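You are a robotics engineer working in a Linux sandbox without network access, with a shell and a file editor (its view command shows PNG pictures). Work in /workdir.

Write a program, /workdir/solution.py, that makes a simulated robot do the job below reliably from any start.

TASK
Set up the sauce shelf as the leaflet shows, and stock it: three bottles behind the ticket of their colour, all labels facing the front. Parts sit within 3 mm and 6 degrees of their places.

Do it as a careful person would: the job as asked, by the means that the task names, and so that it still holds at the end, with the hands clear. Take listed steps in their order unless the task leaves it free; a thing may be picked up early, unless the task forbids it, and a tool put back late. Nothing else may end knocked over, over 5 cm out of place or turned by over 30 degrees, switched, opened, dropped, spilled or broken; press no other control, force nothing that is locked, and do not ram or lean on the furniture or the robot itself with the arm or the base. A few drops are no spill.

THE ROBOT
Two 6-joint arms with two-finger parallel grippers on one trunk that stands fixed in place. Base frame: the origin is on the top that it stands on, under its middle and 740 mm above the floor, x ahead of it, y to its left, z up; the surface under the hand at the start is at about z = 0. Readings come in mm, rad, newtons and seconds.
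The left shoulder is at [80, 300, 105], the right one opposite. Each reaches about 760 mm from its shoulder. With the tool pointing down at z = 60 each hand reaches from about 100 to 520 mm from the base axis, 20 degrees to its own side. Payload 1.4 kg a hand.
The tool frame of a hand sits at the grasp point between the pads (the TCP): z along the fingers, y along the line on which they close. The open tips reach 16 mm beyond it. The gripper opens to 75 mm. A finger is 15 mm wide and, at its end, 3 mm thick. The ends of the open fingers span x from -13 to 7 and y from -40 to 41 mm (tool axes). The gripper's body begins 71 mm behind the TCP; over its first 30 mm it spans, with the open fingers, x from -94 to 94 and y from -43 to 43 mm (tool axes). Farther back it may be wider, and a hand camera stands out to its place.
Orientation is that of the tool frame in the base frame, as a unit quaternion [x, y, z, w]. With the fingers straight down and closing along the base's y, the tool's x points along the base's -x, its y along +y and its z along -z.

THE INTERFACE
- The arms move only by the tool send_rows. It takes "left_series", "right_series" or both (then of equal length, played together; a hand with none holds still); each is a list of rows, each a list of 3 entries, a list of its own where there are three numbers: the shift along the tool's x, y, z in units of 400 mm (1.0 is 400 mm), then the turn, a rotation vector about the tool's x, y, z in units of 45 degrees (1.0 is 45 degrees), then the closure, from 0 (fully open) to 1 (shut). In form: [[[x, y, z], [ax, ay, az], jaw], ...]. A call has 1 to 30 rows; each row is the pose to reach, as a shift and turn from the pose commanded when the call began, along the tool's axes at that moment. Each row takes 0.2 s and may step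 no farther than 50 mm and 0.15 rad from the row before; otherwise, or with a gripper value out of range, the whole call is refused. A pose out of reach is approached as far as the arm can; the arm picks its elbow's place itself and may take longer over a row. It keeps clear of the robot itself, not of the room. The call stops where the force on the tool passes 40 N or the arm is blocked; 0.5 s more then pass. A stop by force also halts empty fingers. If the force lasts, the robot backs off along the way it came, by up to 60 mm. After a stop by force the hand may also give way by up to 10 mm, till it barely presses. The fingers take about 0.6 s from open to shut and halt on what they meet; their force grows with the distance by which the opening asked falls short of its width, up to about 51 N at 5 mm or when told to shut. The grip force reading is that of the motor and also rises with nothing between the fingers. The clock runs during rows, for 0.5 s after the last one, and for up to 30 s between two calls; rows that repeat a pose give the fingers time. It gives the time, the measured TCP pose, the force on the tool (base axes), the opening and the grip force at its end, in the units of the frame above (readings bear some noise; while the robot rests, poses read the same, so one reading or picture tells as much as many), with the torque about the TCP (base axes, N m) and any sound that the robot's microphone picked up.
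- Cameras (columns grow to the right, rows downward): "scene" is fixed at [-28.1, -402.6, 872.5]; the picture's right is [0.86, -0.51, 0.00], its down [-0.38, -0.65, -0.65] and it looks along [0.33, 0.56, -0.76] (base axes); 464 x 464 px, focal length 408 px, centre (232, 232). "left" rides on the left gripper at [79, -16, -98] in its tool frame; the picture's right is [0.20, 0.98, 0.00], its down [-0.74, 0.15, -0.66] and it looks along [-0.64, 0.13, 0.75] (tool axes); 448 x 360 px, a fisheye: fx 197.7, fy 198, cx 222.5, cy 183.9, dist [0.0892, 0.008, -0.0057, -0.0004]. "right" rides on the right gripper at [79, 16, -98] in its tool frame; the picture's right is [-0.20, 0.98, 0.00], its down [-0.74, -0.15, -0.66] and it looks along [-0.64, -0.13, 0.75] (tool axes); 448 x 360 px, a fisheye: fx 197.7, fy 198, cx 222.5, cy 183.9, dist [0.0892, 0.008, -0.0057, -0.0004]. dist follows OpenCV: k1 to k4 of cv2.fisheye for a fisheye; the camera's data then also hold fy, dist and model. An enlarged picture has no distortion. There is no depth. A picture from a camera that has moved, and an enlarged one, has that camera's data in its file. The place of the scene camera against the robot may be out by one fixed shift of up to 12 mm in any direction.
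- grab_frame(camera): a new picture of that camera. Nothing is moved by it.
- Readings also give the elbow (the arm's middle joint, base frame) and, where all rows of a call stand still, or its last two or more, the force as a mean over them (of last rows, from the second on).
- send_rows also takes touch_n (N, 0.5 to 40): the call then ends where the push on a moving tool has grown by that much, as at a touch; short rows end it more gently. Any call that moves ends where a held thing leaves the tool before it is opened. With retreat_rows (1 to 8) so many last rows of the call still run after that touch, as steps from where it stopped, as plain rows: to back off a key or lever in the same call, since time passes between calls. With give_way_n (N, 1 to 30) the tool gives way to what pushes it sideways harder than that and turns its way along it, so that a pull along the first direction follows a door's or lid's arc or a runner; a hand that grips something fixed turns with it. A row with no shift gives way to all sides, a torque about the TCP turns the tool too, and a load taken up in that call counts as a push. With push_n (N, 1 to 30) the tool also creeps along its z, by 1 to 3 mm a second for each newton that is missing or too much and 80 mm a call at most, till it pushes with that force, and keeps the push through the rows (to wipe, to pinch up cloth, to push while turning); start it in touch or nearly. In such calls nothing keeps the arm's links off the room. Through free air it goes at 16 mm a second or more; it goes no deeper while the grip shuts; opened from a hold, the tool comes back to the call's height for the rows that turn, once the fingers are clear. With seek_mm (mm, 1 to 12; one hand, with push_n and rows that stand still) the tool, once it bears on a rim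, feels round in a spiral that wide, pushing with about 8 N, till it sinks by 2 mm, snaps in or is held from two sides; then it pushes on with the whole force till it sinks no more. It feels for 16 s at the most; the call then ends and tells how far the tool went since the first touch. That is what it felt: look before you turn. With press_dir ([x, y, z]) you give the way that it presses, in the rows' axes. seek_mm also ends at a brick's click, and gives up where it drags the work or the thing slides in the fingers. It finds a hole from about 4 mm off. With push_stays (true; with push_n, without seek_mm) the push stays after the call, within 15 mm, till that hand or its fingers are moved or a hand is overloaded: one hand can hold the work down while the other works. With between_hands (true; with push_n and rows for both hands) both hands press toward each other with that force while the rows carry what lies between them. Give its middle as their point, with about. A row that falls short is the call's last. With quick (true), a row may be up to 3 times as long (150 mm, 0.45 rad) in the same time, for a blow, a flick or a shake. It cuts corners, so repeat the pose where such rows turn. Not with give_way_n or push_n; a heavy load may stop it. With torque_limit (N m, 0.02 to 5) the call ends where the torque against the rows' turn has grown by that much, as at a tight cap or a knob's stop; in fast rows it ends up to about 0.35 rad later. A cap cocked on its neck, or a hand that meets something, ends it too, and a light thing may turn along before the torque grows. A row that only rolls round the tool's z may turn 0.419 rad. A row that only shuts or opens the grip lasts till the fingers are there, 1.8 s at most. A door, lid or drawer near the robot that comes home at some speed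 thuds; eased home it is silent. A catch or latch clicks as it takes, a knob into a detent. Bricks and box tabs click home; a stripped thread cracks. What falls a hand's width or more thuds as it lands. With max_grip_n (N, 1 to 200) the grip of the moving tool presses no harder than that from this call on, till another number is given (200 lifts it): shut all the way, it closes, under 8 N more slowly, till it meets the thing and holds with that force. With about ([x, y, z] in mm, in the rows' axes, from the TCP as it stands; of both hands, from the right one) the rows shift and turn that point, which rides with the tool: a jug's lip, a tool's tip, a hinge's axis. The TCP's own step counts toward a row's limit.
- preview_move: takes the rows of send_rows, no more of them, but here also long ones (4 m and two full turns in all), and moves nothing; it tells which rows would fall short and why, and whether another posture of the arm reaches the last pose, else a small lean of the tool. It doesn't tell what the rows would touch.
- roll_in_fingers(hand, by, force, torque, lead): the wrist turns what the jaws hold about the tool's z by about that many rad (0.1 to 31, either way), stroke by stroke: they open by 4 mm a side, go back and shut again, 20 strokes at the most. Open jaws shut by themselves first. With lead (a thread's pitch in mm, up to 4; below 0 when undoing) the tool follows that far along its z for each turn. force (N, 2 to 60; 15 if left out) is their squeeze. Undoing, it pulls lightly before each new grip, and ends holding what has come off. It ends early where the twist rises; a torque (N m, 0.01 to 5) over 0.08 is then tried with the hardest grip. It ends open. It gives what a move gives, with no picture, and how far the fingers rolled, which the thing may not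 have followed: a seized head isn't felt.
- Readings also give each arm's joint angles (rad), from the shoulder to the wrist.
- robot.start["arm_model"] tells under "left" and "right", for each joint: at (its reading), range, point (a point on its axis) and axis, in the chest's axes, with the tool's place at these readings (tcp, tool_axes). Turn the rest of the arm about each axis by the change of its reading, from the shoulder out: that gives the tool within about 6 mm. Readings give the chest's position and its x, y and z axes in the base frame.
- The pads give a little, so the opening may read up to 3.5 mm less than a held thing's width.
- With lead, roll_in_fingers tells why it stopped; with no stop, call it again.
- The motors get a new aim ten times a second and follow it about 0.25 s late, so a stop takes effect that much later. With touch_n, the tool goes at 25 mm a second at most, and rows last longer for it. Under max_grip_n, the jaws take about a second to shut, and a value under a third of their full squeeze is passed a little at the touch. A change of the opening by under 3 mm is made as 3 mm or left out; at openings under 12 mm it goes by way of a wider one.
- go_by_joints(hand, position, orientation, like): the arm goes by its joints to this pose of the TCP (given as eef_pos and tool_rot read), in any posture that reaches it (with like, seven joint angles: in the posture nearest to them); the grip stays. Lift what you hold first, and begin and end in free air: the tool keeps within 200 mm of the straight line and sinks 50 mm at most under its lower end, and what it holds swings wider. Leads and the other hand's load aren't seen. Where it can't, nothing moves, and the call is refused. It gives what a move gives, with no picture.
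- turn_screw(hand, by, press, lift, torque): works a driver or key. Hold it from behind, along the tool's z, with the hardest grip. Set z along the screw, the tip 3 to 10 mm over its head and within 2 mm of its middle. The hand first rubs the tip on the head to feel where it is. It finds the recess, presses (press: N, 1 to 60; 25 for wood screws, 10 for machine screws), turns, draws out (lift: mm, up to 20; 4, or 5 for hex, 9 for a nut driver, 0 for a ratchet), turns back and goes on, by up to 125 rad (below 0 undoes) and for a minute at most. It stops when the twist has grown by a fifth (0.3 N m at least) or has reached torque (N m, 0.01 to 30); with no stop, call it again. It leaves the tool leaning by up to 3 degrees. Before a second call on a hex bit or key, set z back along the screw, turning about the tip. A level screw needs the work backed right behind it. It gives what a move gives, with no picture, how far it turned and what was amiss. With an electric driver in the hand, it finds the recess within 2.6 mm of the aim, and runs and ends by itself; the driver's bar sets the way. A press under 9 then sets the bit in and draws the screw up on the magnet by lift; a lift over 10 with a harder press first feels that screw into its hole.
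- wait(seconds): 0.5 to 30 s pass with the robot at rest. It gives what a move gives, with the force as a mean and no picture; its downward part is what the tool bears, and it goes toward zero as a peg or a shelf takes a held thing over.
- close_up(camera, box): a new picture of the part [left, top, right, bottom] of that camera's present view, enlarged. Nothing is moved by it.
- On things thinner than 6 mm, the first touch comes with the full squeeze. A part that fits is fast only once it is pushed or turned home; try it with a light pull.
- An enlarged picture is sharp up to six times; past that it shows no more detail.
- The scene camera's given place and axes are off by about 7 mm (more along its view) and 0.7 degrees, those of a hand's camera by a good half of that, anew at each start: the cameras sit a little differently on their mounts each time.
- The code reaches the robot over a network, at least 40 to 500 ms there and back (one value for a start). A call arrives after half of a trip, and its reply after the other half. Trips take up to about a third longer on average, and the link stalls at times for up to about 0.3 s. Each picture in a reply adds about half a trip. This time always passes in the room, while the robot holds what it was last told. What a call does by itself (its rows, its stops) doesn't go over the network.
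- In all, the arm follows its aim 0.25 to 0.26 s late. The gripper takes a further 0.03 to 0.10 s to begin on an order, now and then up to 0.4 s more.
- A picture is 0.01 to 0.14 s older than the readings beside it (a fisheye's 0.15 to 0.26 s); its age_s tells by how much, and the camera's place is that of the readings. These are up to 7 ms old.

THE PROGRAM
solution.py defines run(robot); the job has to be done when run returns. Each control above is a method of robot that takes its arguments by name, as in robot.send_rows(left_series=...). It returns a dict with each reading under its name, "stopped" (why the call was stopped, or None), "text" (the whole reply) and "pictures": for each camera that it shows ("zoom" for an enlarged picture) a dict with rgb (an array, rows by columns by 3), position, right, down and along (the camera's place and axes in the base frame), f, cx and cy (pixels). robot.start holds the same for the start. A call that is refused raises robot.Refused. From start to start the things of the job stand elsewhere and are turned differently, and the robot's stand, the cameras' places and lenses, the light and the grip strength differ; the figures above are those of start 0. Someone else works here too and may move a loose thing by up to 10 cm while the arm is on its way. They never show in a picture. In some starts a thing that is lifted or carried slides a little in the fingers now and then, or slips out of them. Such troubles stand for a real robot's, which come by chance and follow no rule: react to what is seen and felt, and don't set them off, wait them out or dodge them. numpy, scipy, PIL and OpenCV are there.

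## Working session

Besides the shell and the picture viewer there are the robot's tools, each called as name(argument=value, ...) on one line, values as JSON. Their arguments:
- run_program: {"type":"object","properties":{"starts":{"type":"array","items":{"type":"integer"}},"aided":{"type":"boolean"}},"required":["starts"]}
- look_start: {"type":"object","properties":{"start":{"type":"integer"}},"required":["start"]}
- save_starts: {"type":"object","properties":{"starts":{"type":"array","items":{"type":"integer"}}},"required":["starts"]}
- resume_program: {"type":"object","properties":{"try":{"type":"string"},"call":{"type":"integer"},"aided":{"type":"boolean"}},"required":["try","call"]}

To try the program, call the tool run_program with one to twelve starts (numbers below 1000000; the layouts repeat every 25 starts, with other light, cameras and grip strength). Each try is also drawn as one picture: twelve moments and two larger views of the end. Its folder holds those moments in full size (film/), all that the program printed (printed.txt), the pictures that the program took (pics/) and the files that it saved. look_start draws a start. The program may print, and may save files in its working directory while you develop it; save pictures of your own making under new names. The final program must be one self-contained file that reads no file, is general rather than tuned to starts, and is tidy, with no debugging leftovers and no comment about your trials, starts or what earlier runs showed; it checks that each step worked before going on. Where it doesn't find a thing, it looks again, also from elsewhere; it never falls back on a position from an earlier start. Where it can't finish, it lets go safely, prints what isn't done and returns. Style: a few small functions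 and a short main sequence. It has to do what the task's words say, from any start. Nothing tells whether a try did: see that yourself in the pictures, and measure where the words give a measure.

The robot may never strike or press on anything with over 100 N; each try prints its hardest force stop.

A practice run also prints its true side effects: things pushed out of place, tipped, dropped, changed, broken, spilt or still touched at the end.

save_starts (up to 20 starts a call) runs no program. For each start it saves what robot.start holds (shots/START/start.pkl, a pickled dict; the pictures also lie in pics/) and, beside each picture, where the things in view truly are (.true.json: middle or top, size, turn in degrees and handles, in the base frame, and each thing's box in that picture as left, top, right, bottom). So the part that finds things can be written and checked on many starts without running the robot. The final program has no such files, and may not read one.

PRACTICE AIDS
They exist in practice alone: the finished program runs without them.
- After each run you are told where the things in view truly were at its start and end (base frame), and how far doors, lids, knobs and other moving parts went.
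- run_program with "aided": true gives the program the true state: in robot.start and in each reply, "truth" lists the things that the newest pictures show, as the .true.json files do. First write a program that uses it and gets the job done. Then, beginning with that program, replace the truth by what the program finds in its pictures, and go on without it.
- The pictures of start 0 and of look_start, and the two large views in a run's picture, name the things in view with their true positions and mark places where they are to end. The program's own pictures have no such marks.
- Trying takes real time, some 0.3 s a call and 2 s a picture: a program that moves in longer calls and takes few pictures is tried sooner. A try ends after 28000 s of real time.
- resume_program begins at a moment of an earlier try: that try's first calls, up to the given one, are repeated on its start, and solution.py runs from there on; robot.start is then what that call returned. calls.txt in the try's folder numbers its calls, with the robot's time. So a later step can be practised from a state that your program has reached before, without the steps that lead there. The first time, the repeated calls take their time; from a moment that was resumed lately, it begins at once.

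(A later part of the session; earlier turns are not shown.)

```bash
cd /workdir; cat src/job.py
```

```text
from handle import *

Goal = namedtuple("Goal", "name places")


def on_deck(cell, name, x, y, *yaws):
    return Goal(name, [Place(cell.deck, flat(x, y, rad(yaw), DECK_TOP)) for yaw in yaws])


def steps_of(cell):
    """The leaflet's steps; the goals within a step may be reached in any order."""
    yield [on_deck(cell, "divider", x, DIVIDER_Y, -90, 90) for x in DIVIDER_X]
    yield [on_deck(cell, "board", 0, BOARD_Y, 0, 180)]
    yield [Goal("header", [Place(board, flat(0, 0, np.pi * (board.local[0, 0] < 0), BOARD_TOP - POCKET))
                           for board in cell.named("board")])]
    yield [on_deck(cell, "fence", 0, FENCE_Y, 0, 180)]
    yield [on_deck(cell, colour + " ticket", x, TICKET_Y, 0) for colour, x in LANES.items()]
    for y in ROWS_Y:
        yield [on_deck(cell, colour + " bottle", x, y, 0) for colour, x in LANES.items()]


def fills(thing, goal, mm=20.0, degrees=180.0):
    return thing.shape.name == goal.name and any(
        thing.parent is place.parent and not moved(place.local, thing.on_parent, mm, degrees) for place in goal.places)


def sits_well(thing, goal):
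    """Whether a thing fills a goal; one that has been set there again and again may sit less exactly."""
    leeway = max(1, thing.placings, 2 * thing.done, 2.5 * is_round(thing.shape))
    return thing.checked and fills(thing, goal, leeway * 2.8, leeway * 5.0)


def unfilled(cell, goals):
    return [goal for goal in goals if not any(sits_well(thing, goal) for thing in cell.things)]


def loads_of(cell):
    return [arm.held for arm in cell.arms.values() if arm.held]


def candidates(cell, goal):
    """The things that could fill a goal: one in a hand, else one nearly there, else one that is on its way."""
    things = cell.named(goal.name)
    if loads_of(cell):
        return [t for t in things if t in loads_of(cell)]
    spare = [t for t in things if not t.done and (t.parent is not cell.deck or kind(t) != "divider")]
    return [t for t in things if fills(t, goal)] or [t for t in spare if t.relays or t.parent is cell.deck] or spare


def find_label(cell, bottle):
    """Looks at a bottle from one side after another until its label has been read."""
    point = middle_of(bottle)
    for angle in rad([0, 70, -70, 130, -130, 180]):
        arm, side = nearest_arm(cell, point - [0, 80, 0]), turn(2, angle)[:, 0]

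        def liking(Q, rays):
            return rays @ side - 3 * abs(rays[:, 2] + 0.6) + 2 * in_sight(cell, point, point - 200 * rays, bottle)

        if not bottle.labelled and look_from(cell, arm, point, 200, liking):
            glance(cell, arm, bottle)


def pushes_on(cell, arm, board):
    """Yields ways to turn the rack by a near corner: their ease, the rack's pose afterwards and the path of the tool."""
    rack, pivot = cell.rack, pose((0, 205, 0))
    for side in (-1, 1):
        swing = rack.T @ pivot @ pose(R=turn(2, -side * rad(np.linspace(-5, 10.5, 7)))) @ inv(pivot)
        with supposed_at(rack, swing[-1]):
            ease, room = ease_of_taking(cell, arm, board), Room(cell, arm, 0, skip=[rack])
        for roll in rad(np.arange(0, 360, 30)):
            tools = swing @ pose((109 * side, -113, 20), turn(1, side * rad(45)) @ turn(2, roll) @ DOWN) @ pose(-16 * UP)
            yield ease * min(*reach_ease(arm, tools, False), *ramp(room(arm.ik(tools)[0]), 0, 12)), swing[-1], tools


def turn_rack(cell, board):
    """Turns the rack a little with the fingertips, once, if the board in it can hardly be taken as it stands."""
    rack, arm = cell.rack, nearest_arm(cell, middle_of(board))
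    if rack.placings or ease_of_taking(cell, arm, board) > 0.45:
        return
    ease, after, tools = max(pushes_on(cell, arm, board), key=lambda push: push[0])
    if ease:
        arm.opening = 0.0
        travel(cell, arm, arm.ik(tools[0])[0])
        with contextlib.suppress(Setback):
            for T in [*tools[1:], tools[-1]]:
                urge(cell, arm, [arm.T, *straight(arm.T, T)])
        rack.put(None, after, on_bench(10, 4))
        rack.placings += 1
        glide(cell, arm, tools[2])
        find_again(cell, rack)


def choose(cell, goals, luck):
    """The thing to move next and its legs. A load that can't go on goes back."""
    options = []
    if goals[0].name.endswith("bottle") and not loads_of(cell):
        search_bottles(cell, [])
    for goal in goals:
        for thing in candidates(cell, goal):
            if is_round(thing.shape) and not isinstance(thing.parent, Arm):
                find_label(cell, thing)
            if thing.shape is BOARD and thing.parent is cell.rack:
                turn_rack(cell, thing)
            options.append((thing, plan(cell, thing, goal.places, thing.relays < 3, luck)))
    if not any(legs for _, legs in options):
        options = [(thing, plan(cell, thing, [thing.home], False)) for thing in loads_of(cell)]
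    options = [(thing, legs) for thing, legs in options if legs]
    if not options:
        for thing in loads_of(cell):  # Its slide may have been misjudged, so that is measured anew.
            thing.put(thing.parent, inv(thing.parent.grasp.tool), in_tool_axes(thing, SLIDE))
        raise Setback(f"no way was found to bring the {goals[0].name} to its place")
    return max(options, key=lambda option: worth(option[1]) + option[0].relays)


def find_dropped(cell, arm, thing):
    """Looks for a thing that has left the fingers or its place."""
    arm.held = None
    if is_round(thing.shape):
        x, y, _ = at(inv(cell.deck.T), thing.T[:3, 3])
        thing.put(cell.deck, flat(x, y, 0, DECK_TOP), standing(10, 1))
        thing.labelled = thing.gauged = False
        if max(abs(x), abs(y)) > 110 or not look_at(cell, arm, thing):
            thing.put(None, flat(*thing.T[:2, 3], 0), on_bench(20, 1))
            find_again(cell, thing)
        return
    thing.put(*thing.home, SEATED)
    if not look_at(cell, arm, thing):
        cell.remove(thing)


def back_off(cell, arm):
    """Takes a hand up and out of whatever it has met."""
    if not arm.held:
        grip(cell, arm, np.clip(arm.gap + 12, arm.opening, 75))
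    if room_of(cell, arm)(arm.q[None])[0] < 6:
        heights = [h for h in (45, 30, 15) if arm.ik(raised(arm.T, h))[1] > 0]
        glide(cell, arm, raised(arm.T, max(heights, default=5)), mm=8.0)


def recover(cell, trouble):
    """Gets the arms clear after a setback, and finds out where things are now."""
    print("Setback:", trouble)
    for arm in sorted(cell.arms.values(), key=lambda arm: arm.held is not None):
        with contextlib.suppress(Setback):
            back_off(cell, arm)
            if arm.held and not holding(arm):
                find_dropped(cell, arm, arm.held)
            if not arm.held or isinstance(trouble, Missing):
                park(cell, arm)
    if isinstance(trouble, Missing):
        with contextlib.suppress(Setback):
            find_again(cell, trouble.thing)


def persist(cell, action, tries):
    """Does something; after a setback it gets clear and tries again. The action is told how often it has failed."""
    for setbacks in range(tries):
        try:
            return action(setbacks)
        except Setback as trouble:
            recover(cell, trouble)
            if setbacks == tries - 1:
                raise


def check(cell, thing):
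    """Looks again at a thing that has been set down, but is not known to sit well."""
    arm, verdicts = nearest_arm(cell, middle_of(thing)), []
    while len(verdicts) < 3 and not any(verdicts):
        verdicts.append(look_at(cell, arm, thing))
    thing.checked = True
    if not any(verdicts) and verdicts.count(False) > 1:
        find_dropped(cell, arm, thing)


def advance(cell, goals, setbacks):
    """Moves one thing to its goal, or toward it."""
    for thing in [t for t in cell.things for goal in unfilled(cell, goals) if fills(t, goal) and not loads_of(cell)]:
        check(cell, thing)
    if unfilled(cell, goals):
        thing, legs = choose(cell, unfilled(cell, goals), min(0.2 * setbacks, 0.6))
        try:
            move(cell, thing, legs)
        except Setback:
            thing.setbacks += thing in loads_of(cell)
            raise
        thing.setbacks = 0
        thing.relays += len(legs) > 1 or legs[0].put.place is thing.home
        thing.placings += any(fills(thing, goal) for goal in goals)
    else:
        true_up(cell)


def cameras_on_shelf(cell):
    """Yields the names of cameras that see the shelf: the fixed one, then the hands' from three sides."""
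    for arm in cell.arms.values():
        park(cell, arm)
    yield "scene"
    point = at(cell.deck.T, (0, DIVIDER_Y, 120))
    for ahead in np.array([(0.6, 0.4, -0.7), (0, 0.8, -0.6), (-0.6, 0.4, -0.7)]) @ cell.deck.T[:3, :3].T:
        arm = nearest_arm(cell, point - 120 * ahead)
        if look_from(cell, arm, point, 240, lambda Q, rays: 6 * rays @ ahead):
            yield arm.side


def views_of(cell, things):
    """Yields enlarged pictures of things on the deck, in which the deck has been located by its low parts."""
    low = [part for part in cell.parts_on(cell.deck) if kind(part) not in ("board", "header")]
    for name in cameras_on_shelf(cell):
        cell.locate(cell.snap(name), cell.deck, low, slack=slack_of(cell.deck))
        picture = cell.zoom(name, np.vstack([corners_of(thing) for thing in (cell.deck, *things)]))
        if cell.locate(picture, cell.deck, low):
            yield picture


def gauge(cell, bottles):
    """Measures where bottles stand on the deck and how they are turned, as the median of several views."""
    spots, yaws, best = {b: [] for b in bottles}, {b: [] for b in bottles}, {b: b.on_parent for b in bottles}
    for picture in views_of(cell, bottles):
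        for bottle in bottles:
            bottle.put(cell.deck, best[bottle], standing(2.5, 3.0))
            if cell.locate(picture, bottle, count=14):
                spots[bottle].append(bottle.on_parent[:2, 3])
                if read_label(cell, picture, bottle):
                    yaws[bottle].append(yaw_of(bottle.on_parent))
                best[bottle] = flat(*np.median(spots[bottle], 0), np.median(yaws[bottle] or yaw_of(best[bottle])), DECK_TOP)
            bottle.put(cell.deck, best[bottle], standing(0.6, 1.0))
    for bottle in bottles:
        bottle.gauged = True


def true_up(cell):
    """Measures the bottles in the lanes, and shifts those that are off; those in front first."""
    goals = [goal for goals in steps_of(cell) for goal in goals][::-1]
    stock = [(bottle, goal) for goal in goals for bottle in cell.named("bottle") if fills(bottle, goal)]
    if not all(bottle.gauged for bottle, _ in stock):
        gauge(cell, [bottle for bottle, _ in stock])
    for bottle, goal in stock:
        if bottle.shifts < 4 and not fills(bottle, goal, 1.8 + 0.15 * bottle.shifts + 0.5 * bottle.done, 3.8):
            bottle.shifts, bottle.gauged = bottle.shifts + 1, False
            try:
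                shift(cell, bottle, goal.places[0])
            except Setback as trouble:
                recover(cell, trouble)


def set_up(cell):
    """Takes the leaflet's steps in their order, each until it is seen to be done."""
    for goals in steps_of(cell):
        for _ in range(10 * len(goals)):
            persist(cell, lambda setbacks: advance(cell, goals, setbacks), 7)
        if unfilled(cell, goals):
            raise Setback(f"the {unfilled(cell, goals)[0].name} does not stay in its place")
        for thing in [t for t in cell.things for goal in goals if fills(t, goal) and not t.done]:
            thing.done = True
            if not is_round(thing.shape):
                thing.put(thing.parent, thing.local, SEATED * (1, 1, 1, thing.shape is BOARD, 1, 1))


def leans(cell, board, header):
    """Looks at the board from the side, till both deck and header are seen; tells whether it leans in its slots."""
    point, axes = at(cell.deck.T, (0, BOARD_Y, 135)), cell.deck.T[:3, :3]
    for arm in 2 * sorted(cell.arms.values(), key=lambda arm: norm(point - BASE[arm.side])):
        if look_from(cell, arm, point, 300, lambda Q, rays: abs(rays @ axes) @ (3, -3, 0)):
            view_block(cell, arm, cell.deck)
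            picture = cell.zoom(arm.side, np.vstack([corners_of(cell.deck), corners_of(header)]))
            if cell.locate(picture, cell.deck, count=30):
                board.doubt(LEANING)
                if cell.locate(picture, board, [header]) and cell.locate(picture, header):
                    break
    return abs(at(inv(cell.deck.T), middle_of(header))[1] - BOARD_Y) > 1.8


def straighten(cell, setbacks):
    """Sets the board upright by its header, if it has come to lean."""
    (board,), (header,) = cell.named("board"), cell.named("header")
    for _ in range(3):
        if not leans(cell, board, header):
            return
        hold = easy_hold(cell, header, np.array([np.eye(4)] * 2), 1 - 0.6 ** setbacks)
        park(cell, cell.other(hold.arm))
        go_and_see(cell, header, hold)
        close_on(cell, header, hold)
        lean = at(inv(cell.deck.T), hold.arm.T[:3, 3])[1] - BOARD_Y
        settle(cell, hold.arm, pose(-lean * cell.deck.T[:3, 1]) @ hold.arm.T, [(0, 0, 0)])
        board.put(cell.deck, board.local, SEATED)
        open_and_leave(cell, header, hold)


def review(cell):
    """Looks over the shelf's parts once more."""
    for picture in views_of(cell, cell.parts_on(cell.deck)):
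        for part in cell.parts_on(cell.deck):
            cell.locate(picture, part, slack=slack_of(part), count=14)


def lay_down(cell, arm):
    """Puts a load back; failing that, lowers it as far as there is room and lets go."""
    with contextlib.suppress(Setback):
        for leg in plan(cell, arm.held, [arm.held.home], False):
            put_down(cell, leg.put)
    if arm.held:
        Q, margin = arm.ik(np.array([raised(arm.T, height) for height in range(0, -300, -5)]))
        follow(cell, arm, Q[:max(1, np.argmin((margin > 0) & (room_of(cell, arm)(Q) > -3)))], 8.0)
        cell.remove(arm.held)
        arm.held = None
        grip(cell, arm, arm.gap + 12)
        back_off(cell, arm)


def stand_down(cell):
    """Ends with both hands empty and clear, and tells what is not done."""
    for arm in sorted(cell.arms.values(), key=lambda arm: arm.held is None):
        with contextlib.suppress(Setback):
            if arm.held:
                lay_down(cell, arm)
            park(cell, arm)
    left = [goal.name for goals in steps_of(cell) for goal in unfilled(cell, goals)]
    print("Not in place: " + ", ".join(left) if left else "The shelf is set up and stocked.")


def run(robot):
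    cell = Cell(robot)
    try:
        for arm in cell.arms.values():
            rise(cell, arm)
        persist(cell, lambda setbacks: survey(cell), 3)
        set_up(cell)
        review(cell)
        set_up(cell)
        persist(cell, lambda setbacks: straighten(cell, setbacks), 3)
    except Exception as trouble:
        print("Given up:", trouble)
    stand_down(cell)
```

```bash
cd /workdir; cat src/belief.py src/sight.py src/label.py
```

```text
from shapes import *


def spread(mm, degrees):
    return np.r_[np.broadcast_to(mm, 3), rad(np.broadcast_to(degrees, 3))]


class Belief:
    """One Kalman filter for all that is uncertain: joint errors, camera mounts and the things' poses."""

    def __init__(self):
        self.x, self.P = np.zeros(0), np.zeros((0, 0))

    def add(self, sigma):
        part = slice(len(self.x), len(self.x) + len(sigma))
        self.x, self.P = np.pad(self.x, (0, len(sigma))), np.pad(self.P, (0, len(sigma)))
        self.fade(part, 0.0, sigma)
        return part

    def fade(self, part, keep, sigma):
        """Keeps this share of what is known of a part, and adds new doubt: spreads, or a root of a covariance."""
        sigma = np.diag(sigma) if np.ndim(sigma) == 1 else sigma
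        self.x[part] *= keep
        self.P[part] *= keep
        self.P[:, part] *= keep
        self.P[part, part] += sigma @ sigma.T

    def between(self, viewer, thing):
        """The thing's pose in the viewer's frame, and its twist per unit of the state."""
        T = thing.T
        return inv(viewer.T) @ T, adjoint(inv(T)) @ (thing.screws() - viewer.screws())

    def update(self, viewer, thing, C, H, b):
        """Takes in a measurement: information H and gradient b of the pose near C."""
        start = self.x.copy()
        for _ in range(3):
            now, A = self.between(viewer, thing)
            off = untwist(inv(C) @ now) + A @ (start - self.x)
            gain = self.P @ A.T @ np.linalg.inv(np.eye(6) + H @ A @ self.P @ A.T)
            self.x = start + gain @ (b - H @ off)
        self.P = self.P - gain @ H @ A @ self.P
        self.P = (self.P + self.P.T) / 2

    def surprise(self, viewer, thing, C, H, b):
        """How unlikely such a measurement is, as a chi-square."""
        now, A = self.between(viewer, thing)
        pull = b - H @ untwist(inv(C) @ now)
        return pull @ np.linalg.solve(H + H @ A @ self.P @ A.T @ H + 1e-6 * np.eye(6), pull)

    def pin(self, viewer, thing, C, rows):
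        """Takes in that the thing is at C as far as these rows, each over its spread, see its twist."""
        self.update(viewer, thing, C, rows.T @ rows, np.zeros(6))


class Frame:
    """A pose on a parent frame (None is the bench), with a correction kept in the belief."""

    def __init__(self, belief, parent, local, sigma, shape=None):
        self.belief, self.shape, self.part = belief, shape, belief.add(sigma)
        self.parent, self.local = parent, local
        self.labelled = self.checked = self.gauged = self.done = False
        self.relays = self.placings = self.shifts = self.setbacks = 0
        self.home = None

    def put(self, parent, local, sigma):
        self.parent, self.local = parent, local
        self.belief.fade(self.part, 0.0, sigma)

    def doubt(self, sigma):
        self.belief.fade(self.part, 1.0, sigma)

    def move_onto(self, parent):
        """Lets it ride on another frame from now on."""
        change = np.eye(len(self.belief.x))
        local, change[self.part] = self.belief.between(parent, self)
        self.parent, self.local = parent, local
        self.belief.x[self.part], self.belief.P = 0, change @ self.belief.P @ change.T

    @property
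    def on_parent(self):
        return self.local @ twist(self.belief.x[self.part])

    @property
    def T(self):
        return self.parent.T @ self.on_parent if self.parent else self.on_parent

    def screws(self):
        S = self.parent.screws() if self.parent else np.zeros((6, len(self.belief.x)))
        S[:, self.part] = adjoint(self.T)
        S[:3, self.part][:, :3] = (self.parent.T @ self.local if self.parent else self.local)[:3, :3]
        return S
from belief import *

SWELL = 0.2
BENCH_COLOUR = np.array([0.5, 0.625, 0.55])


class Picture:
    """A picture with its lens; T is the best estimate of where it was taken from."""

    def __init__(self, data, camera):
        self.rgb, self.camera, self.T = np.asarray(data["rgb"]), camera, camera.T
        self.f = np.array([data["f"], data.get("fy", data["f"])])
        self.centre = np.array([data["cx"], data["cy"]]) - 0.5
        self.dist = data.get("dist")
        self.smooth = cv2.GaussianBlur(self.rgb.astype(np.float32), (0, 0), 0.5)
        self.clear = np.ones(self.rgb.shape[:2], np.uint8)
        if self.dist is not None:
            self.clear = cv2.circle(self.clear * 0, tuple(int(v) for v in self.centre), 226, 1, -1)
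        self.clear[:2] = self.clear[-2:] = self.clear[:, :2] = self.clear[:, -2:] = 0

    def project(self, P):
        """Pixels of points in the camera's frame."""
        if self.dist is None:
            return np.clip(P[..., :2] / np.maximum(P[..., 2:], 1e-3) * self.f + self.centre, -9000, 9000)
        r = norm(P[..., :2]) + 1e-9
        angle = np.minimum(np.arctan2(r, P[..., 2]), 1.5)
        scale = angle * np.polyval([*self.dist[::-1], 1], angle * angle) / r
        return P[..., :2] * scale[..., None] * self.f + self.centre

    def shrunk(self, factor):
        small, size = copy.copy(self), (np.array(self.clear.shape[::-1]) / factor).astype(int)
        scale = size / self.clear.shape[::-1]
        small.f, small.centre = self.f * scale, (self.centre + 0.5) * scale - 0.5
        small.smooth, small.clear = (cv2.resize(image, size, interpolation=cv2.INTER_AREA) for image in (self.smooth, self.clear))
        return small

    def see(self, points):
        return self.project((points - self.T[:3, 3]) @ self.T[:3, :3])

    def mask(self, centres, radii):
        """Marks the hull of some spheres as hidden."""
        corners = np.array(list(itertools.product((-0.65, 0.65), repeat=3)))
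        P = carry(inv(self.T), (centres[:, None] + radii[:, None, None] * corners).reshape(-1, 3))
        if (P[:, 2] > 15).any():
            hull = cv2.convexHull(self.project(P[P[:, 2] > 15]).astype(np.int32))
            cv2.fillConvexPoly(self.clear, hull, 0)

    def shows(self, uv):
        return sample(self.clear, uv, cv2.INTER_NEAREST) > 0

    def balanced(self):
        """Colours in which the deck is white, judged by the green of the bench."""
        rgb = cv2.GaussianBlur(self.rgb.astype(np.float32), (0, 0), 0.6)
        r, g, b = np.moveaxis(rgb + 4, 2, 0)
        bench = (g > 1.08 * r) & (g < 1.7 * r) & (g > 1.03 * b) & (g < 1.55 * b) & (g > 55)
        if bench.mean() > 0.08:
            self.camera.white = np.percentile(rgb[bench], 60, axis=0) / BENCH_COLOUR
        return rgb / self.camera.white.astype(np.float32)

    def colours(self):
        """How well each pixel fits each of the colours that spots can have."""
        r, g, b = np.moveaxis(self.balanced() + 0.04, 2, 0)
        red, blue, top = np.log(r / g), np.log(b / g), np.maximum(np.maximum(r, g), b)
        plain = ramp(red, -0.16, -0.1) * ramp(red, 0.22, 0.14) * ramp(blue, -0.3, -0.18)
        around = cv2.morphologyEx(g, cv2.MORPH_CLOSE, np.ones((9, 9)))
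        return [plain * ramp(g, 0.55, 0.7),
                ramp(red, 0.1, 0.18) * ramp(red, 0.65, 0.5) * ramp(blue, -0.15, -0.25) * ramp(blue, -1.0, -0.8),
                ramp(red, 0.45, 0.7),
                ramp(top, 0.55, 0.4) * ramp(abs(red), 0.35, 0.2) * ramp(abs(blue), 0.5, 0.3),
                ramp(red, -0.42, -0.6),
                ramp(blue, -0.7, -1.0) * ramp(red, 0.5, 0.35) * ramp(red, -0.3, -0.15),
                ramp(red, -0.08, -0.14) * ramp(red, -0.5, -0.38) * ramp(g, 0.22, 0.32),
                ramp(around - g, 0.05, 0.3) * ramp(around, 0.65, 0.8)]


def sample(image, uv, how=cv2.INTER_LINEAR):
    """Values of an image at an array of pixels."""
    rows = uv.reshape(-1 if uv.ndim > 2 else 1, uv.shape[-2], 2).astype(np.float32)
    if not rows.size:
        return np.zeros(uv.shape[:-1] + image.shape[2:])
    return cv2.remap(image, rows, None, how).reshape(uv.shape[:-1] + image.shape[2:])


def behind(points, eye, T, boxes, margin):
    """Which points are hidden from the eye by boxes at pose T."""
    a = carry(inv(T), points)
    d = at(inv(T), eye) - a
    a = (a + d * (1.5 / norm(d))[:, None])[:, None] - boxes[:, :3]
    half = boxes[:, 3:6] + [margin, margin, min(margin, 0.0)] - np.outer(boxes[:, 6], [0.1, 0.1, 0])
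    with np.errstate(divide="ignore", invalid="ignore"):
        t1, t2 = (-half - a) / d[:, None], (half - a) / d[:, None]
    enter, leave = np.minimum(t1, t2).max(2), np.maximum(t1, t2).min(2)
    return ((enter < leave) & (leave > 0) & (enter < 1)).any(1)


def edges_in_view(picture, things, C, around):
    """The things' edge samples that show from C; around holds all things' poses in that frame.

    A last column tells which of them are outlines, which are nearly always seen."""
    E = np.vstack([np.c_[carry(around[t], t.shape.edges[:, :3]),
                         (t.shape.edges[:, 3:12].reshape(-1, 3) @ around[t][:3, :3].T).reshape(-1, 9),
                         t.shape.edges[:, 12], np.full(len(t.shape.edges), i)] for i, t in enumerate(things)])
    eye = inv(C)[:3, 3]
    to_eye = (eye - E[:, :3]) / norm(eye - E[:, :3])[:, None]
    first, second = (E[:, 6:9] * to_eye).sum(1), (E[:, 9:12] * to_eye).sum(1)
    seen = np.choose(E[:, 12].astype(int), [(first > 0) | (second > 0), first * second < 0, first > 0.2])
    seen &= (abs((E[:, 3:6] * to_eye).sum(1)) < 0.97) & picture.shows(picture.project(carry(C, E[:, :3])))
    for other, T in around.items():
        own = E[:, 13] == (things.index(other) if other in things else -1)
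        for these, margin in ((seen & ~own, 1.0), (seen & own, -0.4 - other.shape.boxes[0, 6] / 5)):
            if these.any():
                seen[these] = ~behind(E[these, :3], eye, T, other.shape.boxes, margin)
    E[:, 13] = (first * second < 0) | (E[:, 12] == RIM)
    return E[seen]


def pixel_motion(picture, C, points):
    """Pixels of a thing's points, and how they move with its twist."""
    P = carry(C, points)
    uv = picture.project(P)
    shift = (picture.project(P[:, None] + 0.05 * C[:3, :3].T) - uv[:, None]).swapaxes(1, 2) / 0.05
    return uv, np.concatenate([shift, np.cross(points[:, None], shift)], 2)


def steps_across(picture, C, E, doubt):
    """For each edge sample, the colour steps near it: offsets, weights and their bright sides."""
    uv, motion = pixel_motion(picture, C, E[:, :3])
    along = (motion[:, :, :3] @ E[:, 3:6, None])[..., 0]
    along /= norm(along)[:, None] + 1e-9
    across = along[:, ::-1] * [-1, 1]
    across *= np.sign(np.einsum("ni,nij,nj->n", across, motion[:, :, :3], E[:, 9:12]) + 1e-9)[:, None]
    J = np.einsum("ni,nij->nj", across, motion)
    reach = np.clip(3 * norm(J @ doubt), 2.0, 16.0)
    s = np.arange(-np.ceil(reach.max()) - 1.25, np.ceil(reach.max()) + 1.3, 0.5)
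    line = uv[:, None] + s[:, None] * across[:, None]
    profile = np.log(sum(sample(picture.smooth, line + k * along[:, None]) for k in (-1, 0, 1)) / 3 + 20)
    step, s = profile[:, 3:] - profile[:, :-3], (s[3:] + s[:-3]) / 2
    bright = step.mean(2)
    size = np.sqrt(bright ** 2 + 3 * step.var(2))
    size = np.where(E[:, 12:13] == RIM, np.maximum(bright, 0), size)
    a, b, c = size[:, :-2], size[:, 1:-1], size[:, 2:]
    offset = s[1:-1] + 0.25 * (a - c) / np.minimum(a - 2 * b + c, -1e-6)
    peak = (b >= a) & (b > c) & (abs(s[1:-1]) < reach[:, None]) & picture.shows(line[:, 2:-3])
    weight = peak * ramp(b, 0.02, 0.12) * (0.6 + 0.4 * ramp(b, 0.1, 0.5))
    best = np.argsort(-weight, 1)[:, :4 if reach.max() > 4 else 2]
    return J, *(np.take_along_axis(v, best, 1) for v in (offset * peak, weight, np.sign(bright[:, 1:-1])))


def root(covariance):
    values, vectors = np.linalg.eigh(covariance)
    return vectors * np.sqrt(np.maximum(values, 0))


def nearest_steps(predicted, offset, weight, width):
    """Gives each sample to the colour steps near its predicted offset: their weight and mean."""
    share = weight * np.exp(-0.5 * ((offset - predicted[..., None]) / width) ** 2)
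    return share.max(-1), (share ** 2 * offset).sum(-1) / ((share ** 2).sum(-1) + 1e-12)


def best_shift(J, offset, weight, rng):
    """The shift, in units of its doubt, that lays the most samples on colour steps."""
    wide, trust = np.percentile(norm(J), 70), min(1.0, 50 / len(J))
    z = np.zeros((1, 6))
    if wide > 0.7:
        z = np.vstack([z, 1.2 * rng.standard_normal((int(min(900, 120 * wide ** 2)), 6))])
    for width, keep in zip(np.geomspace(max(wide / 2.5, 0.9), 0.55, 6), (40, 20, 12, 8, 4, 1)):
        w, s = nearest_steps(z @ J.T, offset, weight, width)
        best = np.argsort(0.3 * (z * z).sum(1) - trust * w.sum(1))[:keep]
        w, s = w[best] * trust / width ** 2, s[best]
        z = np.linalg.solve((J.T * w[:, None]) @ J + np.eye(6), ((w * s) @ J)[..., None])[..., 0]
    return z[0]


Match = namedtuple("Match", "C H b count share")


def match_edges(picture, things, C, doubt, around, rng):
    """Fits the things' edges to the picture, starting at C; doubt is a root of its covariance."""
    E = edges_in_view(picture, things, C, around)
    if len(E) < 8:
        return Match(C, None, None, 0, 0.0)
    for _ in range(5):
        wide = np.percentile(norm(pixel_motion(picture, C, E[:, :3])[1] @ doubt), 70)
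        J, offset, weight, _ = steps_across(picture.shrunk(min(wide / 4, 8)) if wide > 5 else picture, C, E, doubt)
        C = C @ twist(doubt @ best_shift(J @ doubt, offset, weight, rng))
        doubt = doubt * min(1.0, max(0.35, 0.7 / wide))
        if wide < 1.0:
            break
    E = edges_in_view(picture, things, C, around)
    if len(E) < 8:
        return Match(C, None, None, 0, 0.0)
    J, offset, weight, bright = steps_across(picture, C, E, np.zeros((6, 6)))
    mm = norm(J[:, :3])
    w, s = nearest_steps(np.zeros(len(E)), offset, weight, np.hypot(0.6, 0.25 * mm)[:, None])
    share = np.average(w > 0.25, weights=0.3 + E[:, 13])
    w = w * min(1.0, 50 / len(E)) / (0.35 ** 2 + (0.15 * mm) ** 2)
    # Glare moves edges toward their dark side, and rounded corners move them inward.
    glare = np.take_along_axis(bright, abs(offset - s[:, None]).argmin(1)[:, None], 1)
    J = np.c_[J, 0.25 * glare, SWELL * (J[:, :3] * (E[:, 6:9] + E[:, 9:12])).sum(1) * (E[:, 12] != RIM)]
    H, b = (J.T * w) @ J, J.T @ (w * s)
    bias = H[:6, 6:] @ np.linalg.inv(H[6:, 6:] + np.eye(2))
    H, b = H[:6, :6] - bias @ H[6:, :6], b[:6] - bias @ b[6:]
    blur = np.linalg.inv(np.eye(6) + H * spread(0.3 / np.median(mm), 0) ** 2)
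    return Match(C, blur @ H, blur @ b, len(E), share)


def colour_score(maps, S, uv):
    return sum(sample(maps[int(c)], uv[..., S[:, 3] == c, :]) @ S[S[:, 3] == c, 4] for c in set(S[:, 3]))


def match_colours(picture, S, C, doubt, rng):
    """Narrows a wide doubt down by the colour spots S; returns the new pose and doubt."""
    maps = [m * picture.clear for m in picture.colours()]
    z, scatter = np.zeros(6), 1.3 * np.eye(6)
    for _ in range(7):
        uv, motion = pixel_motion(picture, C @ twist(doubt @ z), S[:, :3])
        blur = max(0.8, 0.2 * np.median(norm(motion @ doubt @ scatter)))
        blurred = {c: cv2.GaussianBlur(maps[int(c)], (0, 0), blur) for c in set(S[:, 3])}
        tries = rng.standard_normal((1500, 6)) @ scatter.T
        score = colour_score(blurred, S, uv + (tries @ (motion @ doubt).reshape(-1, 6).T).reshape(1500, -1, 2))
        best = tries[np.argsort(0.006 * ((z + tries) ** 2).sum(1) - score / abs(S[:, 4]).sum() * 2)[:60]]
        z, scatter = z + best.mean(0), root(np.cov(best.T) + 0.15 * scatter @ scatter.T)
    pixels_left = max(3.0, 3.0 * np.median(norm(motion[..., :3])))
    return C @ twist(doubt @ z), doubt * min(1.0, pixels_left / np.median(norm(motion @ doubt)))


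def score_map(pictures, S, middle, span, yaws, cell):
    """How well the spots S fit the pictures at each yaw and each place of a square of the bench."""
    pad = int(norm(S[:, :2]).max() / cell) + 1
    size = int(2 * span / cell) + 1
    axis = (np.arange(size + 2 * pad) - pad) * cell - span
    grid = np.stack(np.meshgrid(middle[0] + axis, middle[1] + axis, [0.0], indexing="ij"), -1)[:, :, 0]
    levels = np.round(S[:, 2] / 6) * 6
    layers = {key: 0.0 for key in zip(levels, S[:, 3])}
    cover = {level: 0.4 for level in levels}
    for picture in pictures:
        maps = picture.colours()
        for level in cover:
            points = (grid + [0, 0, level]).astype(np.float32)
            uv, rays = picture.see(points), points - picture.T[:3, 3]
            seen = picture.shows(uv) * ramp(-rays[..., 2] / norm(rays), 0.15, 0.5)
            cover[level] = cover[level] + seen
            for colour in set(S[levels == level, 3]):
                layers[level, colour] = layers[level, colour] + seen * sample(maps[int(colour)], uv)
    layers = {key: cv2.GaussianBlur(np.float32(layer / cover[key[0]]), (0, 0), 0.7) for key, layer in layers.items()}
    scores = np.zeros((len(yaws), size, size), np.float32)
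    for score, yaw in zip(scores, yaws):
        shifts = np.round(carry(flat(0, 0, yaw), S[:, :3])[:, :2] / cell).astype(int) + pad
        for (i, j), level, spot in zip(shifts, levels, S):
            score += np.float32(spot[4]) * layers[level, spot[3]][i:i + size, j:j + size]
    return scores / S[S[:, 4] > 0, 4].sum(), grid[pad:-pad, pad:-pad]


def likely_places(pictures, S, middle, span, yaws, cell, count=1, apart=45.0, taken=None):
    """The best places for a thing with the spots S, as (score, pose); taken rules points out."""
    scores, grid = score_map(pictures, S, middle, span, yaws, cell)
    best, found = scores.max(0), []
    if taken:
        best[taken(grid.reshape(-1, 3)).reshape(best.shape)] = -9
    for _ in range(count):
        i, j = np.unravel_index(best.argmax(), best.shape)
        found.append((best[i, j], flat(*grid[i, j, :2], yaws[scores[:, i, j].argmax()])))
        best[norm(grid - grid[i, j]) < apart] = -9
    return found
from body import *

LABEL_ANGLES, LABEL_HEIGHTS = np.arange(-180.0, 180), np.arange(12, 76, 0.5)
PAPER_AND_INK = {"green bottle": ((0.1, 0.45, 0.18), (0.7, 0.75, 0.65)),
                 "yellow bottle": ((0.75, 0.6, 0.07), (0.15, 0.12, 0.05)),
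                 "black bottle": ((0.12, 0.15, 0.14), (0.75, 0.7, 0.5))}


def label_print(name):
    """The side of a bottle, unrolled: patches of (from, to) degrees, (from, to) height and colour."""
    paper, ink = np.array(PAPER_AND_INK[name])
    letters = [(a - 4, a + 4, 47.5, 55, 0.55) for a in (-43, -34, -24, -13, 2.2, 12.3, 22.5, 33.5, 44)]
    inked = [(-103, 103, 18.2, 69.6, 0), (-103, 103, 66.5, 67.5, 1), (-103, 103, 20.5, 21.5, 1), (-98, -74, 27, 62, 0.08),
             (-33, 33, 59, 62.5, 0.55), (-29, 29, 27.5, 33.5, 0.8), (-33, 33, 23, 25, 0.4), *letters]
    patches = [(*place, paper + share * (ink - paper)) for *place, share in inked]
    patches += [(-16, 6, 38.5, 43, (0.7, 0.13, 0.08)), (6, 18, 40, 43, (0.7, 0.13, 0.08)),
                (64.5, 99.5, 28.4, 48.8, 0.75), (66.5, 97, 33, 47.3, 0.4)]
    image = np.zeros((len(LABEL_HEIGHTS), len(LABEL_ANGLES), 3)) + (0.28, 0.15, 0.13)
    for a, b, low, high, colour in patches:
        image[np.ix_((LABEL_HEIGHTS >= low) & (LABEL_HEIGHTS < high), (LABEL_ANGLES >= a) & (LABEL_ANGLES < b))] = colour
    return image


def relief(image, weight):
    """Colours without the shading round the bottle."""
    image = np.log(cv2.GaussianBlur(image, (0, 0), 1.2) + 0.12)
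    return image - (image * weight[..., None]).sum(0) / (weight.sum(0)[:, None] + 1e-6)


def unrolled(cell, picture, bottle):
    """The bottle's side as the picture shows it: its points, colours and how well each is seen."""
    normals = np.c_[np.sin(rad(LABEL_ANGLES)), -np.cos(rad(LABEL_ANGLES)), 0 * LABEL_ANGLES]
    points = 25 * normals + LABEL_HEIGHTS[:, None, None] * UP
    C = inv(picture.T) @ bottle.T
    eye, uv = inv(C)[:3, 3], picture.project(carry(C, points))
    weight = ramp(((eye - points) * normals).sum(2) / norm(eye - points), 0.15, 0.5) * picture.shows(uv)
    for other in cell.things:
        if other is not bottle and norm(other.T[:3, 3] - bottle.T[:3, 3]) < 300:
            seen = weight > 0
            weight[seen] *= ~behind(points[seen], eye, inv(bottle.T) @ other.T, other.shape.boxes, 2.0)
    return points, sample(picture.balanced(), uv), weight


def round_about(a, b):
    """Sums of products of two unrolled sides, for each turn of the second."""
    return np.fft.irfft(np.fft.rfft(a, axis=1) * np.conj(np.fft.rfft(b, axis=1)), axis=1)


def match_label(cell, picture, bottle):
    """The label's best fit: its score, its lead over other turns, its turn, its rise and where it is seen."""
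    points, colours, weight = unrolled(cell, picture, bottle)
    if weight.sum() < (4500 if bottle.labelled else 1500):
        return 0.0, 0.0, 0.0, 0.0, None
    seen, printed = relief(colours, weight), relief(label_print(bottle.shape.name), np.ones(weight.shape))
    rises, scores = np.arange(-10, 11), []
    for rise in rises:
        wanted = np.roll(printed, rise, 0)
        power = round_about(weight, (wanted ** 2).sum(2)).sum(0)
        scores.append(round_about(seen * weight[..., None], wanted).sum((0, 2)) / np.sqrt(power + 0.002 * weight.sum()))
    scores = np.array(scores) / np.sqrt((seen ** 2 * weight[..., None]).sum() + 1e-6)
    rise, shift = np.unravel_index(scores.argmax(), scores.shape)
    around = np.roll(scores.max(0), -shift)
    on_label = weight * np.roll(abs(LABEL_ANGLES) < 106, shift)
    middle = (points * on_label[..., None]).sum((0, 1)) / (on_label.sum() + 1e-6)
    return around[0], around[0] - around[20:-20].max(), wrap(rad(shift)), rises[rise] / 2, middle


def read_label(cell, picture, bottle):
    """Learns from a picture which way a bottle's label faces; tells whether it could be read."""
    score, lead, turned, rise, middle = match_label(cell, picture, bottle)
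    if score < 0.58 or lead < (0.06 if bottle.labelled else 0.03):
        return False
    if abs(turned) > rad(5) or not bottle.labelled:
        bottle.doubt([0, 0, 0, 0, 0, 3.0])
    C = inv(picture.T) @ bottle.T @ flat(0, 0, turned, rise)
    J = pixel_motion(picture, C, carry(flat(0, 0, -turned), [middle]))[1][0]
    cell.belief.pin(picture.camera, bottle, C, J / (0.6 * norm(J[:, :3]).mean()))
    picture.T, bottle.labelled = picture.camera.T, True
    return True
```

```bash
cd /workdir; cat src/motion.py src/body.py
```

```text
from room import *

STIFFNESS = np.array([80.0, 80.0, 80.0, 10.0, 10.0, 10.0]) * 1000
DRAG = np.array([4.0, 10.0, 10.0, 10.0, 9.0, 7.0]) / 1000
PARKED = {"left": np.array([1.0, -0.3, 1.47, 1.42, 0, 0]), "right": np.array([-1.0, -0.3, 1.47, 1.42, 0, 0])}


class Setback(Exception):
    """A step did not work out."""


def load_of(arm):
    return Load(arm.held.shape, arm.held.on_parent) if arm.held else None


def room_of(cell, arm, skip=()):
    return Room(cell, arm, max(arm.gap, arm.opening), load_of(arm), skip)


def commands_for(arm, Q):
    """The commands that bring the soft joints to Q, with what the hand carries."""
    commands = Q - arm.error
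    if arm.held:
        middle = arm.held.on_parent @ [*arm.held.shape.boxes[0, :3], 1]
        heights = (fk(arm.side, Q[..., None, :] + 1e-4 * np.eye(7, 6, -1)) @ middle)[..., 2]
        commands = commands + WEIGHTS.get(arm.held.shape.name, 0.0) * (heights[..., 1:] - heights[..., :1]) * 1e4 / STIFFNESS
    return commands


def strain(arm):
    """How far each joint trails its command."""
    return arm.command - commands_for(arm, arm.q)


def order(cell, control, **arguments):
    try:
        return cell.take(control(**arguments))
    except cell.robot.Refused as why:
        raise Setback(f"a move was refused ({why})") from why


def jump(cell, arm, command):
    T = fk(arm.side, command)
    order(cell, cell.robot.go_by_joints, hand=arm.side, position=T[:3, 3].tolist(), like=joints_to(arm.side, command.tolist()),
          orientation=Rotation.from_matrix(T[:3, :3]).as_quat().tolist())
    arm.command = command


def play(cell, arm, commands):
    """Sends commanded joint angles as rows."""
    commands = np.clip(commands, LOW + 0.002, HIGH - 0.002)
    for chunk in np.split(commands, range(22, len(commands), 22)):
        steps = [untwist(T) for T in inv(fk(arm.side, arm.command)) @ fk(arm.side, chunk)]
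        rows = [[(x[:3] / 400).tolist(), (x[3:] / rad(45)).tolist(), 1 - arm.opening / 75] for x in steps]
        reply = order(cell, cell.robot.send_rows, **{arm.side + "_series": rows})
        arm.command = chunk[-1]
        lag = norm(jacobian(arm.side, arm.q)[:3] @ strain(arm))
        trouble = reply["stopped"] or "out of reach" * ("out of reach" in reply["text"]) or "held back" * int(lag > 36)
        if trouble:
            arm.command = np.clip(arm.read, LOW + 0.002, HIGH - 0.002)
            with contextlib.suppress(Setback):
                jump(cell, arm, arm.command)
            raise Setback(f"the {arm.side} arm stopped short ({trouble})")


def grip(cell, arm, opening, rows=1):
    arm.opening = float(opening)
    play(cell, arm, [arm.command] * rows)


def follow(cell, arm, path, mm=36.0):
    """Moves through joint positions, so many mm a row, with a soft start and end and a lead for friction."""
    path = [arm.q, *path]
    dense = np.vstack([np.linspace(a, b, 2 + int(way_length(a, b) / 5)) for a, b in zip(path, path[1:])])
    T = fk(arm.side, dense)
    turned = Rotation.from_matrix((inv(T[:-1]) @ T[1:])[:, :3, :3]).magnitude()
    done = np.r_[0, np.cumsum(np.maximum(norm(np.diff(T[:, :3, 3], axis=0)) / mm, turned / 0.115))]
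    count = int(done[-1] + 3)
    pace = np.cumsum(np.minimum(np.minimum(np.arange(count), np.arange(count)[::-1]) * 0.35 + 0.3, 1))
    share = np.r_[pace / pace[-1], 1]
    Q = np.array([np.interp(share * done[-1], done, column) for column in dense.T]).T
    turns = np.clip(4 * np.diff(Q, axis=0, prepend=[arm.q]), -0.008, 0.008)
    leads = itertools.accumulate(turns, lambda lead, more: np.clip(lead + more, -DRAG, DRAG), initial=strain(arm))
    play(cell, arm, commands_for(arm, Q) + list(leads)[1:])


def straight(start, end):
    x = untwist(inv(start) @ end)
    return [start @ twist(x * share) for share in np.linspace(0, 1, 2 + int(norm(x[:3]) / 10))[1:]]


def glide(cell, arm, *poses, mm=14.0):
    """Moves the tool along straight lines."""
    poses = [arm.T, *poses]
    Q, margin = arm.ik(np.array([T for a, b in zip(poses, poses[1:]) for T in straight(a, b)]))
    if margin.min() < -0.03:
        raise Setback(f"a pose is out of the {arm.side} arm's reach")
    follow(cell, arm, Q, mm)


def nudge(cell, arm, T, mm=6.0):
    """Moves a short way to T, leaning on the joints' friction as hard as it has taken so far."""
    goal = arm.ik(T)[0]
    free = commands_for(arm, goal)
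    command = free + np.clip(arm.command + goal - arm.q - free, -0.035, 0.035)
    play(cell, arm, np.linspace(arm.command, command, 2 + int(way_length(arm.command, command) / mm))[1:])


def settle(cell, arm, T, points=((0, 0, 0), (50, 0, 0)), within=1.0, tries=3):
    """Nudges until these points of the tool are where they are at pose T."""
    for _ in range(tries):
        if (norm(carry(T, points) - carry(arm.T, points)) > within).any():
            nudge(cell, arm, T)


def swoop(cell, arm, start, goal, trim):
    """Backs off to start and goes on to goal. Every joint takes a run-up, so that it drags alike each time.

    The trim is added to the commands; the one that would have been right is returned."""
    a, b = arm.ik(np.array([start, goal]))[0]
    side = np.where(a - b > -0.004, 1, -1)
    a, top, b = commands_for(arm, np.array([a, b + side * np.maximum(abs(a - b), 2 * DRAG + 0.004), b]))
    end = b - side * DRAG + trim
    play(cell, arm, [(arm.command + a) / 2, a, top, *np.linspace(top, end, 6), end])
    return np.clip(strain(arm) + side * DRAG, -0.02, 0.02)


def travel(cell, arm, q, skip=()):
    path = route(room_of(cell, arm, skip), arm.q, q, cell.rng)
    if path is None:
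        raise Setback(f"no free way for the {arm.side} arm")
    follow(cell, arm, path)


def park(cell, arm):
    if abs(arm.read - PARKED[arm.side]).max() > 0.06:
        travel(cell, arm, PARKED[arm.side] + arm.error)


def rise(cell, arm):
    """Takes the arm from where it starts up and back, before anything is known of the bench."""
    pan, start = arm.read[0], fk(arm.side, arm.read)[:3, 3]
    jump(cell, arm, ik(arm.side, pose(start + [0, 0, 45], tool_axes(pan, 0.15)))[0])
    glide(cell, arm, pose(start + [0, 0, 145], tool_axes(pan, 0.65)), mm=30)
    follow(cell, arm, [np.r_[pan, PARKED[arm.side][1:]]])


def viewpoints(cell, arm, point, distance, liking):
    """Free joint positions from which the hand's camera sees a point, the best first."""
    pan = np.arctan2(*(point - BASE[arm.side])[1::-1])
    Q = cell.rng.uniform([pan - 0.9, -1.0, 0.6, 0.2, -0.9, -1.9], [pan + 0.9, 1.2, 2.7, 1.45, 0.9, 1.9], (30000, 6))
    Q = Q[((Q - arm.error > LOW + 0.06) & (Q - arm.error < HIGH - 0.06)).all(1)]
    T = arm.fk(Q)
    eyes = (T @ arm.camera.on_parent)[:, :3, 3]
    rays, far = point - eyes, norm(point - eyes)
    facing = (T[:, :3, :3] @ [-0.35, 0, 0.937] * rays).sum(1) / far
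    score = 10 * facing - abs(far - distance) / 120 + liking(Q, rays / far[:, None])
    Q = Q[np.argsort(-score + 9 * (facing < 0.9))[:400]]
    return Q[room_of(cell, arm)(Q) > 12]


def look_from(cell, arm, point, distance=260, liking=lambda Q, rays: -rays[:, 2]):
    """Takes the hand to where its camera sees the point well."""
    if not cell.other(arm).held:
        park(cell, cell.other(arm))
    for q in viewpoints(cell, arm, np.asarray(point, float), distance, liking)[:4]:
        path = route(room_of(cell, arm), arm.q, q, cell.rng, (250,))
        if path is not None:
            follow(cell, arm, path)
            return True
    return False
from sight import *

PLAY = np.array([0.003, 0.003, 0.003, 0.004, 0.004, 0.004])
JITTER = np.array([0.001, 0.0006, 0.0006, 0.0008, 0.0015, 0.001])


def finger_balls():
    """Spheres (x, y from the pad's face, z, radius) that fill one finger."""
    rows = []
    for h in (-14, -7, 0, 8, 17, 28, 40, 52, 62):
        r = np.interp(h, (-16, 0, 40, 55), (1.6, 3, 7, 14))
        far = np.interp(h, (-16, 28, 47, 55), (-4, -45, -70, -93))
        rows += [(x, r, -h, r) for x in np.linspace(8 - r, far + r, max(2, round((8 - far) / max(9, 1.7 * r))))]
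    return np.array(rows)


FINGER = finger_balls()
PALM = np.array([(x, y, -82, 15) for x in (-80, -55, -29, -3) for y in (-30, -10, 10, 30)])
NECK = np.array([(-44, 0, -h, 31) for h in (112, 140, 168)])
BRACKET = np.array([(89, 18, -111, 19), (62, 11, -122, 14), (36, 6, -127, 13), (8, 2, -127, 14)])
LINKS = ((0, 1, 6, 40), (1, 2, 6, 38), (2, 3, 2, 36), (3, 4, 2, 37))
GROUPS = np.cumsum([len(FINGER)] * 2 + [len(PALM), len(NECK), len(BRACKET)] + [n for _, _, n, _ in LINKS[:-1]])


def balls(side, q, gap):
    """Centres and radii of spheres that fill the arm and its gripper."""
    T, points = chain(side, q)
    finger, mirror = FINGER + [0, gap / 2, 0, 0], np.array([1, -1, 1, 1])
    hand = np.vstack([finger, finger * mirror, PALM, NECK, BRACKET * mirror if side == "left" else BRACKET])
    centres, radii = [carry(T, hand[:, :3])], [hand[:, 3]]
    for a, b, count, radius in LINKS:
        share = np.arange(1, count + 1)[:, None] / count
        centres.append(points[..., a, None, :] * (1 - share) + points[..., b, None, :] * share)
        radii.append(np.full(count, radius))
    return np.concatenate(centres, -2), np.concatenate(radii)


def camera_pose(data):
    axes = Rotation.from_matrix(np.array([data["right"], data["down"], data["along"]]).T)
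    return pose(data["position"], axes.as_matrix())


class Arm:
    """What is known of one arm: its readings and, from the belief, where it truly is."""

    def __init__(self, belief, side, start):
        self.belief, self.side, self.held, self.grasp = belief, side, None, None
        self.offset, self.play = belief.add(rad([0.6, 0.6, 0.7, 2.8, 2.3, 2.3])), belief.add(PLAY)
        self.base = belief.add(np.full(3, 3.0))
        # The readings are about right for the TCP straight ahead, whatever the wrist's errors.
        ahead = ik(side, pose(BASE[side] + [340, 0, 120], DOWN))[0]
        self.lever = -DOWN @ jacobian(side, ahead)[:3] * [0, 0, 0, 1, 1, 1]
        self.read = joints_of(side, start[side + "_joint angles"])
        self.command, self.opening = self.read, 75.0
        self.take(start)
        mount = inv(fk(side, self.read)) @ camera_pose(start["pictures"][side])
        self.camera = Frame(belief, self, mount, spread(5, 0.45))

    def take(self, reply):
        read = joints_of(self.side, reply[self.side + "_joint angles"])
        moved = abs(read - self.read).max()
        if moved > 0.0015:
            keep = np.exp(-moved / 0.25)
            self.belief.fade(self.play, keep, np.hypot(PLAY * np.sqrt(1 - keep ** 2), JITTER))
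            self.belief.fade(self.offset, 1.0, np.full(6, 0.0008 * np.sqrt(moved)))
        self.read, self.gap = read, reply[self.side + "_finger_gap"]

    @property
    def error(self):
        return self.belief.x[self.offset] + self.belief.x[self.play]

    @property
    def q(self):
        return self.read + self.error

    @property
    def shift(self):
        return self.belief.x[self.base] + self.lever @ self.belief.x[self.offset]

    @property
    def T(self):
        return self.fk(self.q)

    def fk(self, q):
        return pose(self.shift) @ fk(self.side, q)

    def ik(self, T):
        q, margin = ik(self.side, pose(-self.shift) @ T)
        read = q - self.belief.x[self.offset]
        return q, np.minimum(margin + 0.04, np.minimum(read - LOW, HIGH - read).min(-1))

    def balls(self, q, gap):
        centres, radii = balls(self.side, q, gap)
        return centres + self.shift, radii

    def screws(self):
        S = np.zeros((6, len(self.belief.x)))
        S[:, self.offset] = S[:, self.play] = adjoint(self.T) @ jacobian(self.side, self.q)
        S[:3, self.offset] += self.lever
        S[:3, self.base] = np.eye(3)
        return S


SEATED = spread((0.4, 0.4, 0.2), (1.5, 0.1, 0.3))


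def on_bench(mm, degrees):
    return spread((mm, mm, 1.5), (0.15, 0.15, degrees))


class Cell:
    """The work cell as far as it is known, and the cameras that tell about it."""

    def __init__(self, robot):
        self.robot, self.belief, self.rng = robot, Belief(), np.random.default_rng(1)
        self.arms = {side: Arm(self.belief, side, robot.start) for side in BASE}
        self.cameras = {side: arm.camera for side, arm in self.arms.items()}
        self.cameras["scene"] = Frame(self.belief, None, camera_pose(robot.start["pictures"]["scene"]), spread(10, 0.8))
        for camera in self.cameras.values():
            camera.white = np.full(3, 200.0)
        self.lenses = {name: Picture(robot.start["pictures"][name], camera) for name, camera in self.cameras.items()}
        self.things, self.bounds, self.deck = [], {}, None

    def add(self, shape, parent, local, sigma):
        self.things.append(Frame(self.belief, parent, local, sigma, shape))
        return self.things[-1]

    def take(self, reply):
        for arm in self.arms.values():
            arm.take(reply)
        return reply

    def snap(self, name, box=None):
        reply = self.robot.grab_frame(camera=name) if box is None else self.robot.close_up(camera=name, box=box)
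        picture = Picture(reply["pictures"][name if box is None else "zoom"], self.cameras[name])
        picture.name, picture.read = name, self.arms[name].read if name in self.arms else None
        for side, arm in self.arms.items():
            picture.mask(BASE[side] + np.array([[0, 0, 20], [0, 0, 110]]), np.array([60.0, 60.0]))
            centres, radii = arm.balls(arm.q, arm.gap)
            for i, group in enumerate(np.split(np.arange(len(radii)), GROUPS)):
                if i < 4 if side == name else not arm.held:
                    picture.mask(centres[group], radii[group] + (1.5 if side == name else 10))
        return picture

    def zoom(self, name, points):
        """A picture that is enlarged as far as it can be with these points in it."""
        lens = self.lenses[name]
        uv, size = lens.project(carry(inv(lens.camera.T), points)), np.array(lens.rgb.shape[1::-1])
        low, high = np.clip(uv.min(0) - 12, 0, size - 60), np.clip(uv.max(0) + 12, 60, size)
        side = max(*(high - low), 76)
        corner = np.clip((low + high - side) / 2, 0, size - side).astype(int)
        return self.snap(name, [*corner.tolist(), *(corner + int(side)).tolist()] if side < 300 else None)

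    def other(self, arm):
        return next(other for other in self.arms.values() if other is not arm)

    def remove(self, thing):
        self.things = [t for t in self.things if t not in self.family(thing)]

    def named(self, *words):
        return [t for t in self.things if any(word in t.shape.name for word in words)]

    def family(self, thing):
        """A thing and all that sits on it."""
        return [thing] + [t for child in self.things if child.parent is thing for t in self.family(child)]

    def spots_of(self, thing):
        return np.vstack([np.c_[carry(inv(thing.T) @ t.T, t.shape.spots[:, :3]), t.shape.spots[:, 3:]]
                          for t in self.family(thing)])

    def parts_on(self, thing):
        return [t for t in self.family(thing)[1:] if not is_round(t.shape)]

    def match(self, picture, thing, along=(), slack=np.zeros((6, 6))):
        """Looks for a thing, along with some that sit on it, near where it is believed to be."""
        C, A = self.belief.between(picture.camera, thing)
        doubt = root(A @ self.belief.P @ A.T + np.diag(spread(0.5, 0.1) ** 2) + slack @ slack.T)
        back = inv(thing.T)
        around = {t: back @ t.T for t in self.things}
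        S = self.spots_of(thing)
        S, starts = S[picture.shows(picture.project(carry(C, S[:, :3])))], [(C, doubt)]
        if norm(doubt[:3]).max() > 7:
            starts += [(C, doubt / 2)] + [match_colours(picture, S, C, doubt, self.rng) for _ in range(len(S) > 12)]
        matches = [match_edges(picture, [thing, *along], *start, around, self.rng) for start in starts]
        return max(matches, key=lambda match: match.share * match.count ** 0.2)

    def locate(self, picture, thing, along=(), slack=None, share=0.6, count=20):
        """Refines the belief by a thing's edges in a new picture; tells whether they fit, or None if too few show to say.

        With slack, a root of a covariance, the thing may have shifted since it was last seen."""
        match = self.match(picture, thing, along)
        if slack is not None:
            shifted = self.match(picture, thing, along, slack)
            if shifted.count >= count and shifted.share - match.share > max(0.03, 2.5 / shifted.count):
                match = shifted
        if match.count < count or match.share < share - 0.1 * ramp(match.count, 100, 300):
            return False if match.count > 2.5 * count else None
        if slack is not None:
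            thing.doubt(slack * (1.0 if self.belief.surprise(picture.camera, thing, *match[:3]) > 10 else 0.1))
        self.belief.update(picture.camera, thing, match.C, match.H, match.b)
        picture.T = picture.camera.T
        return True
```

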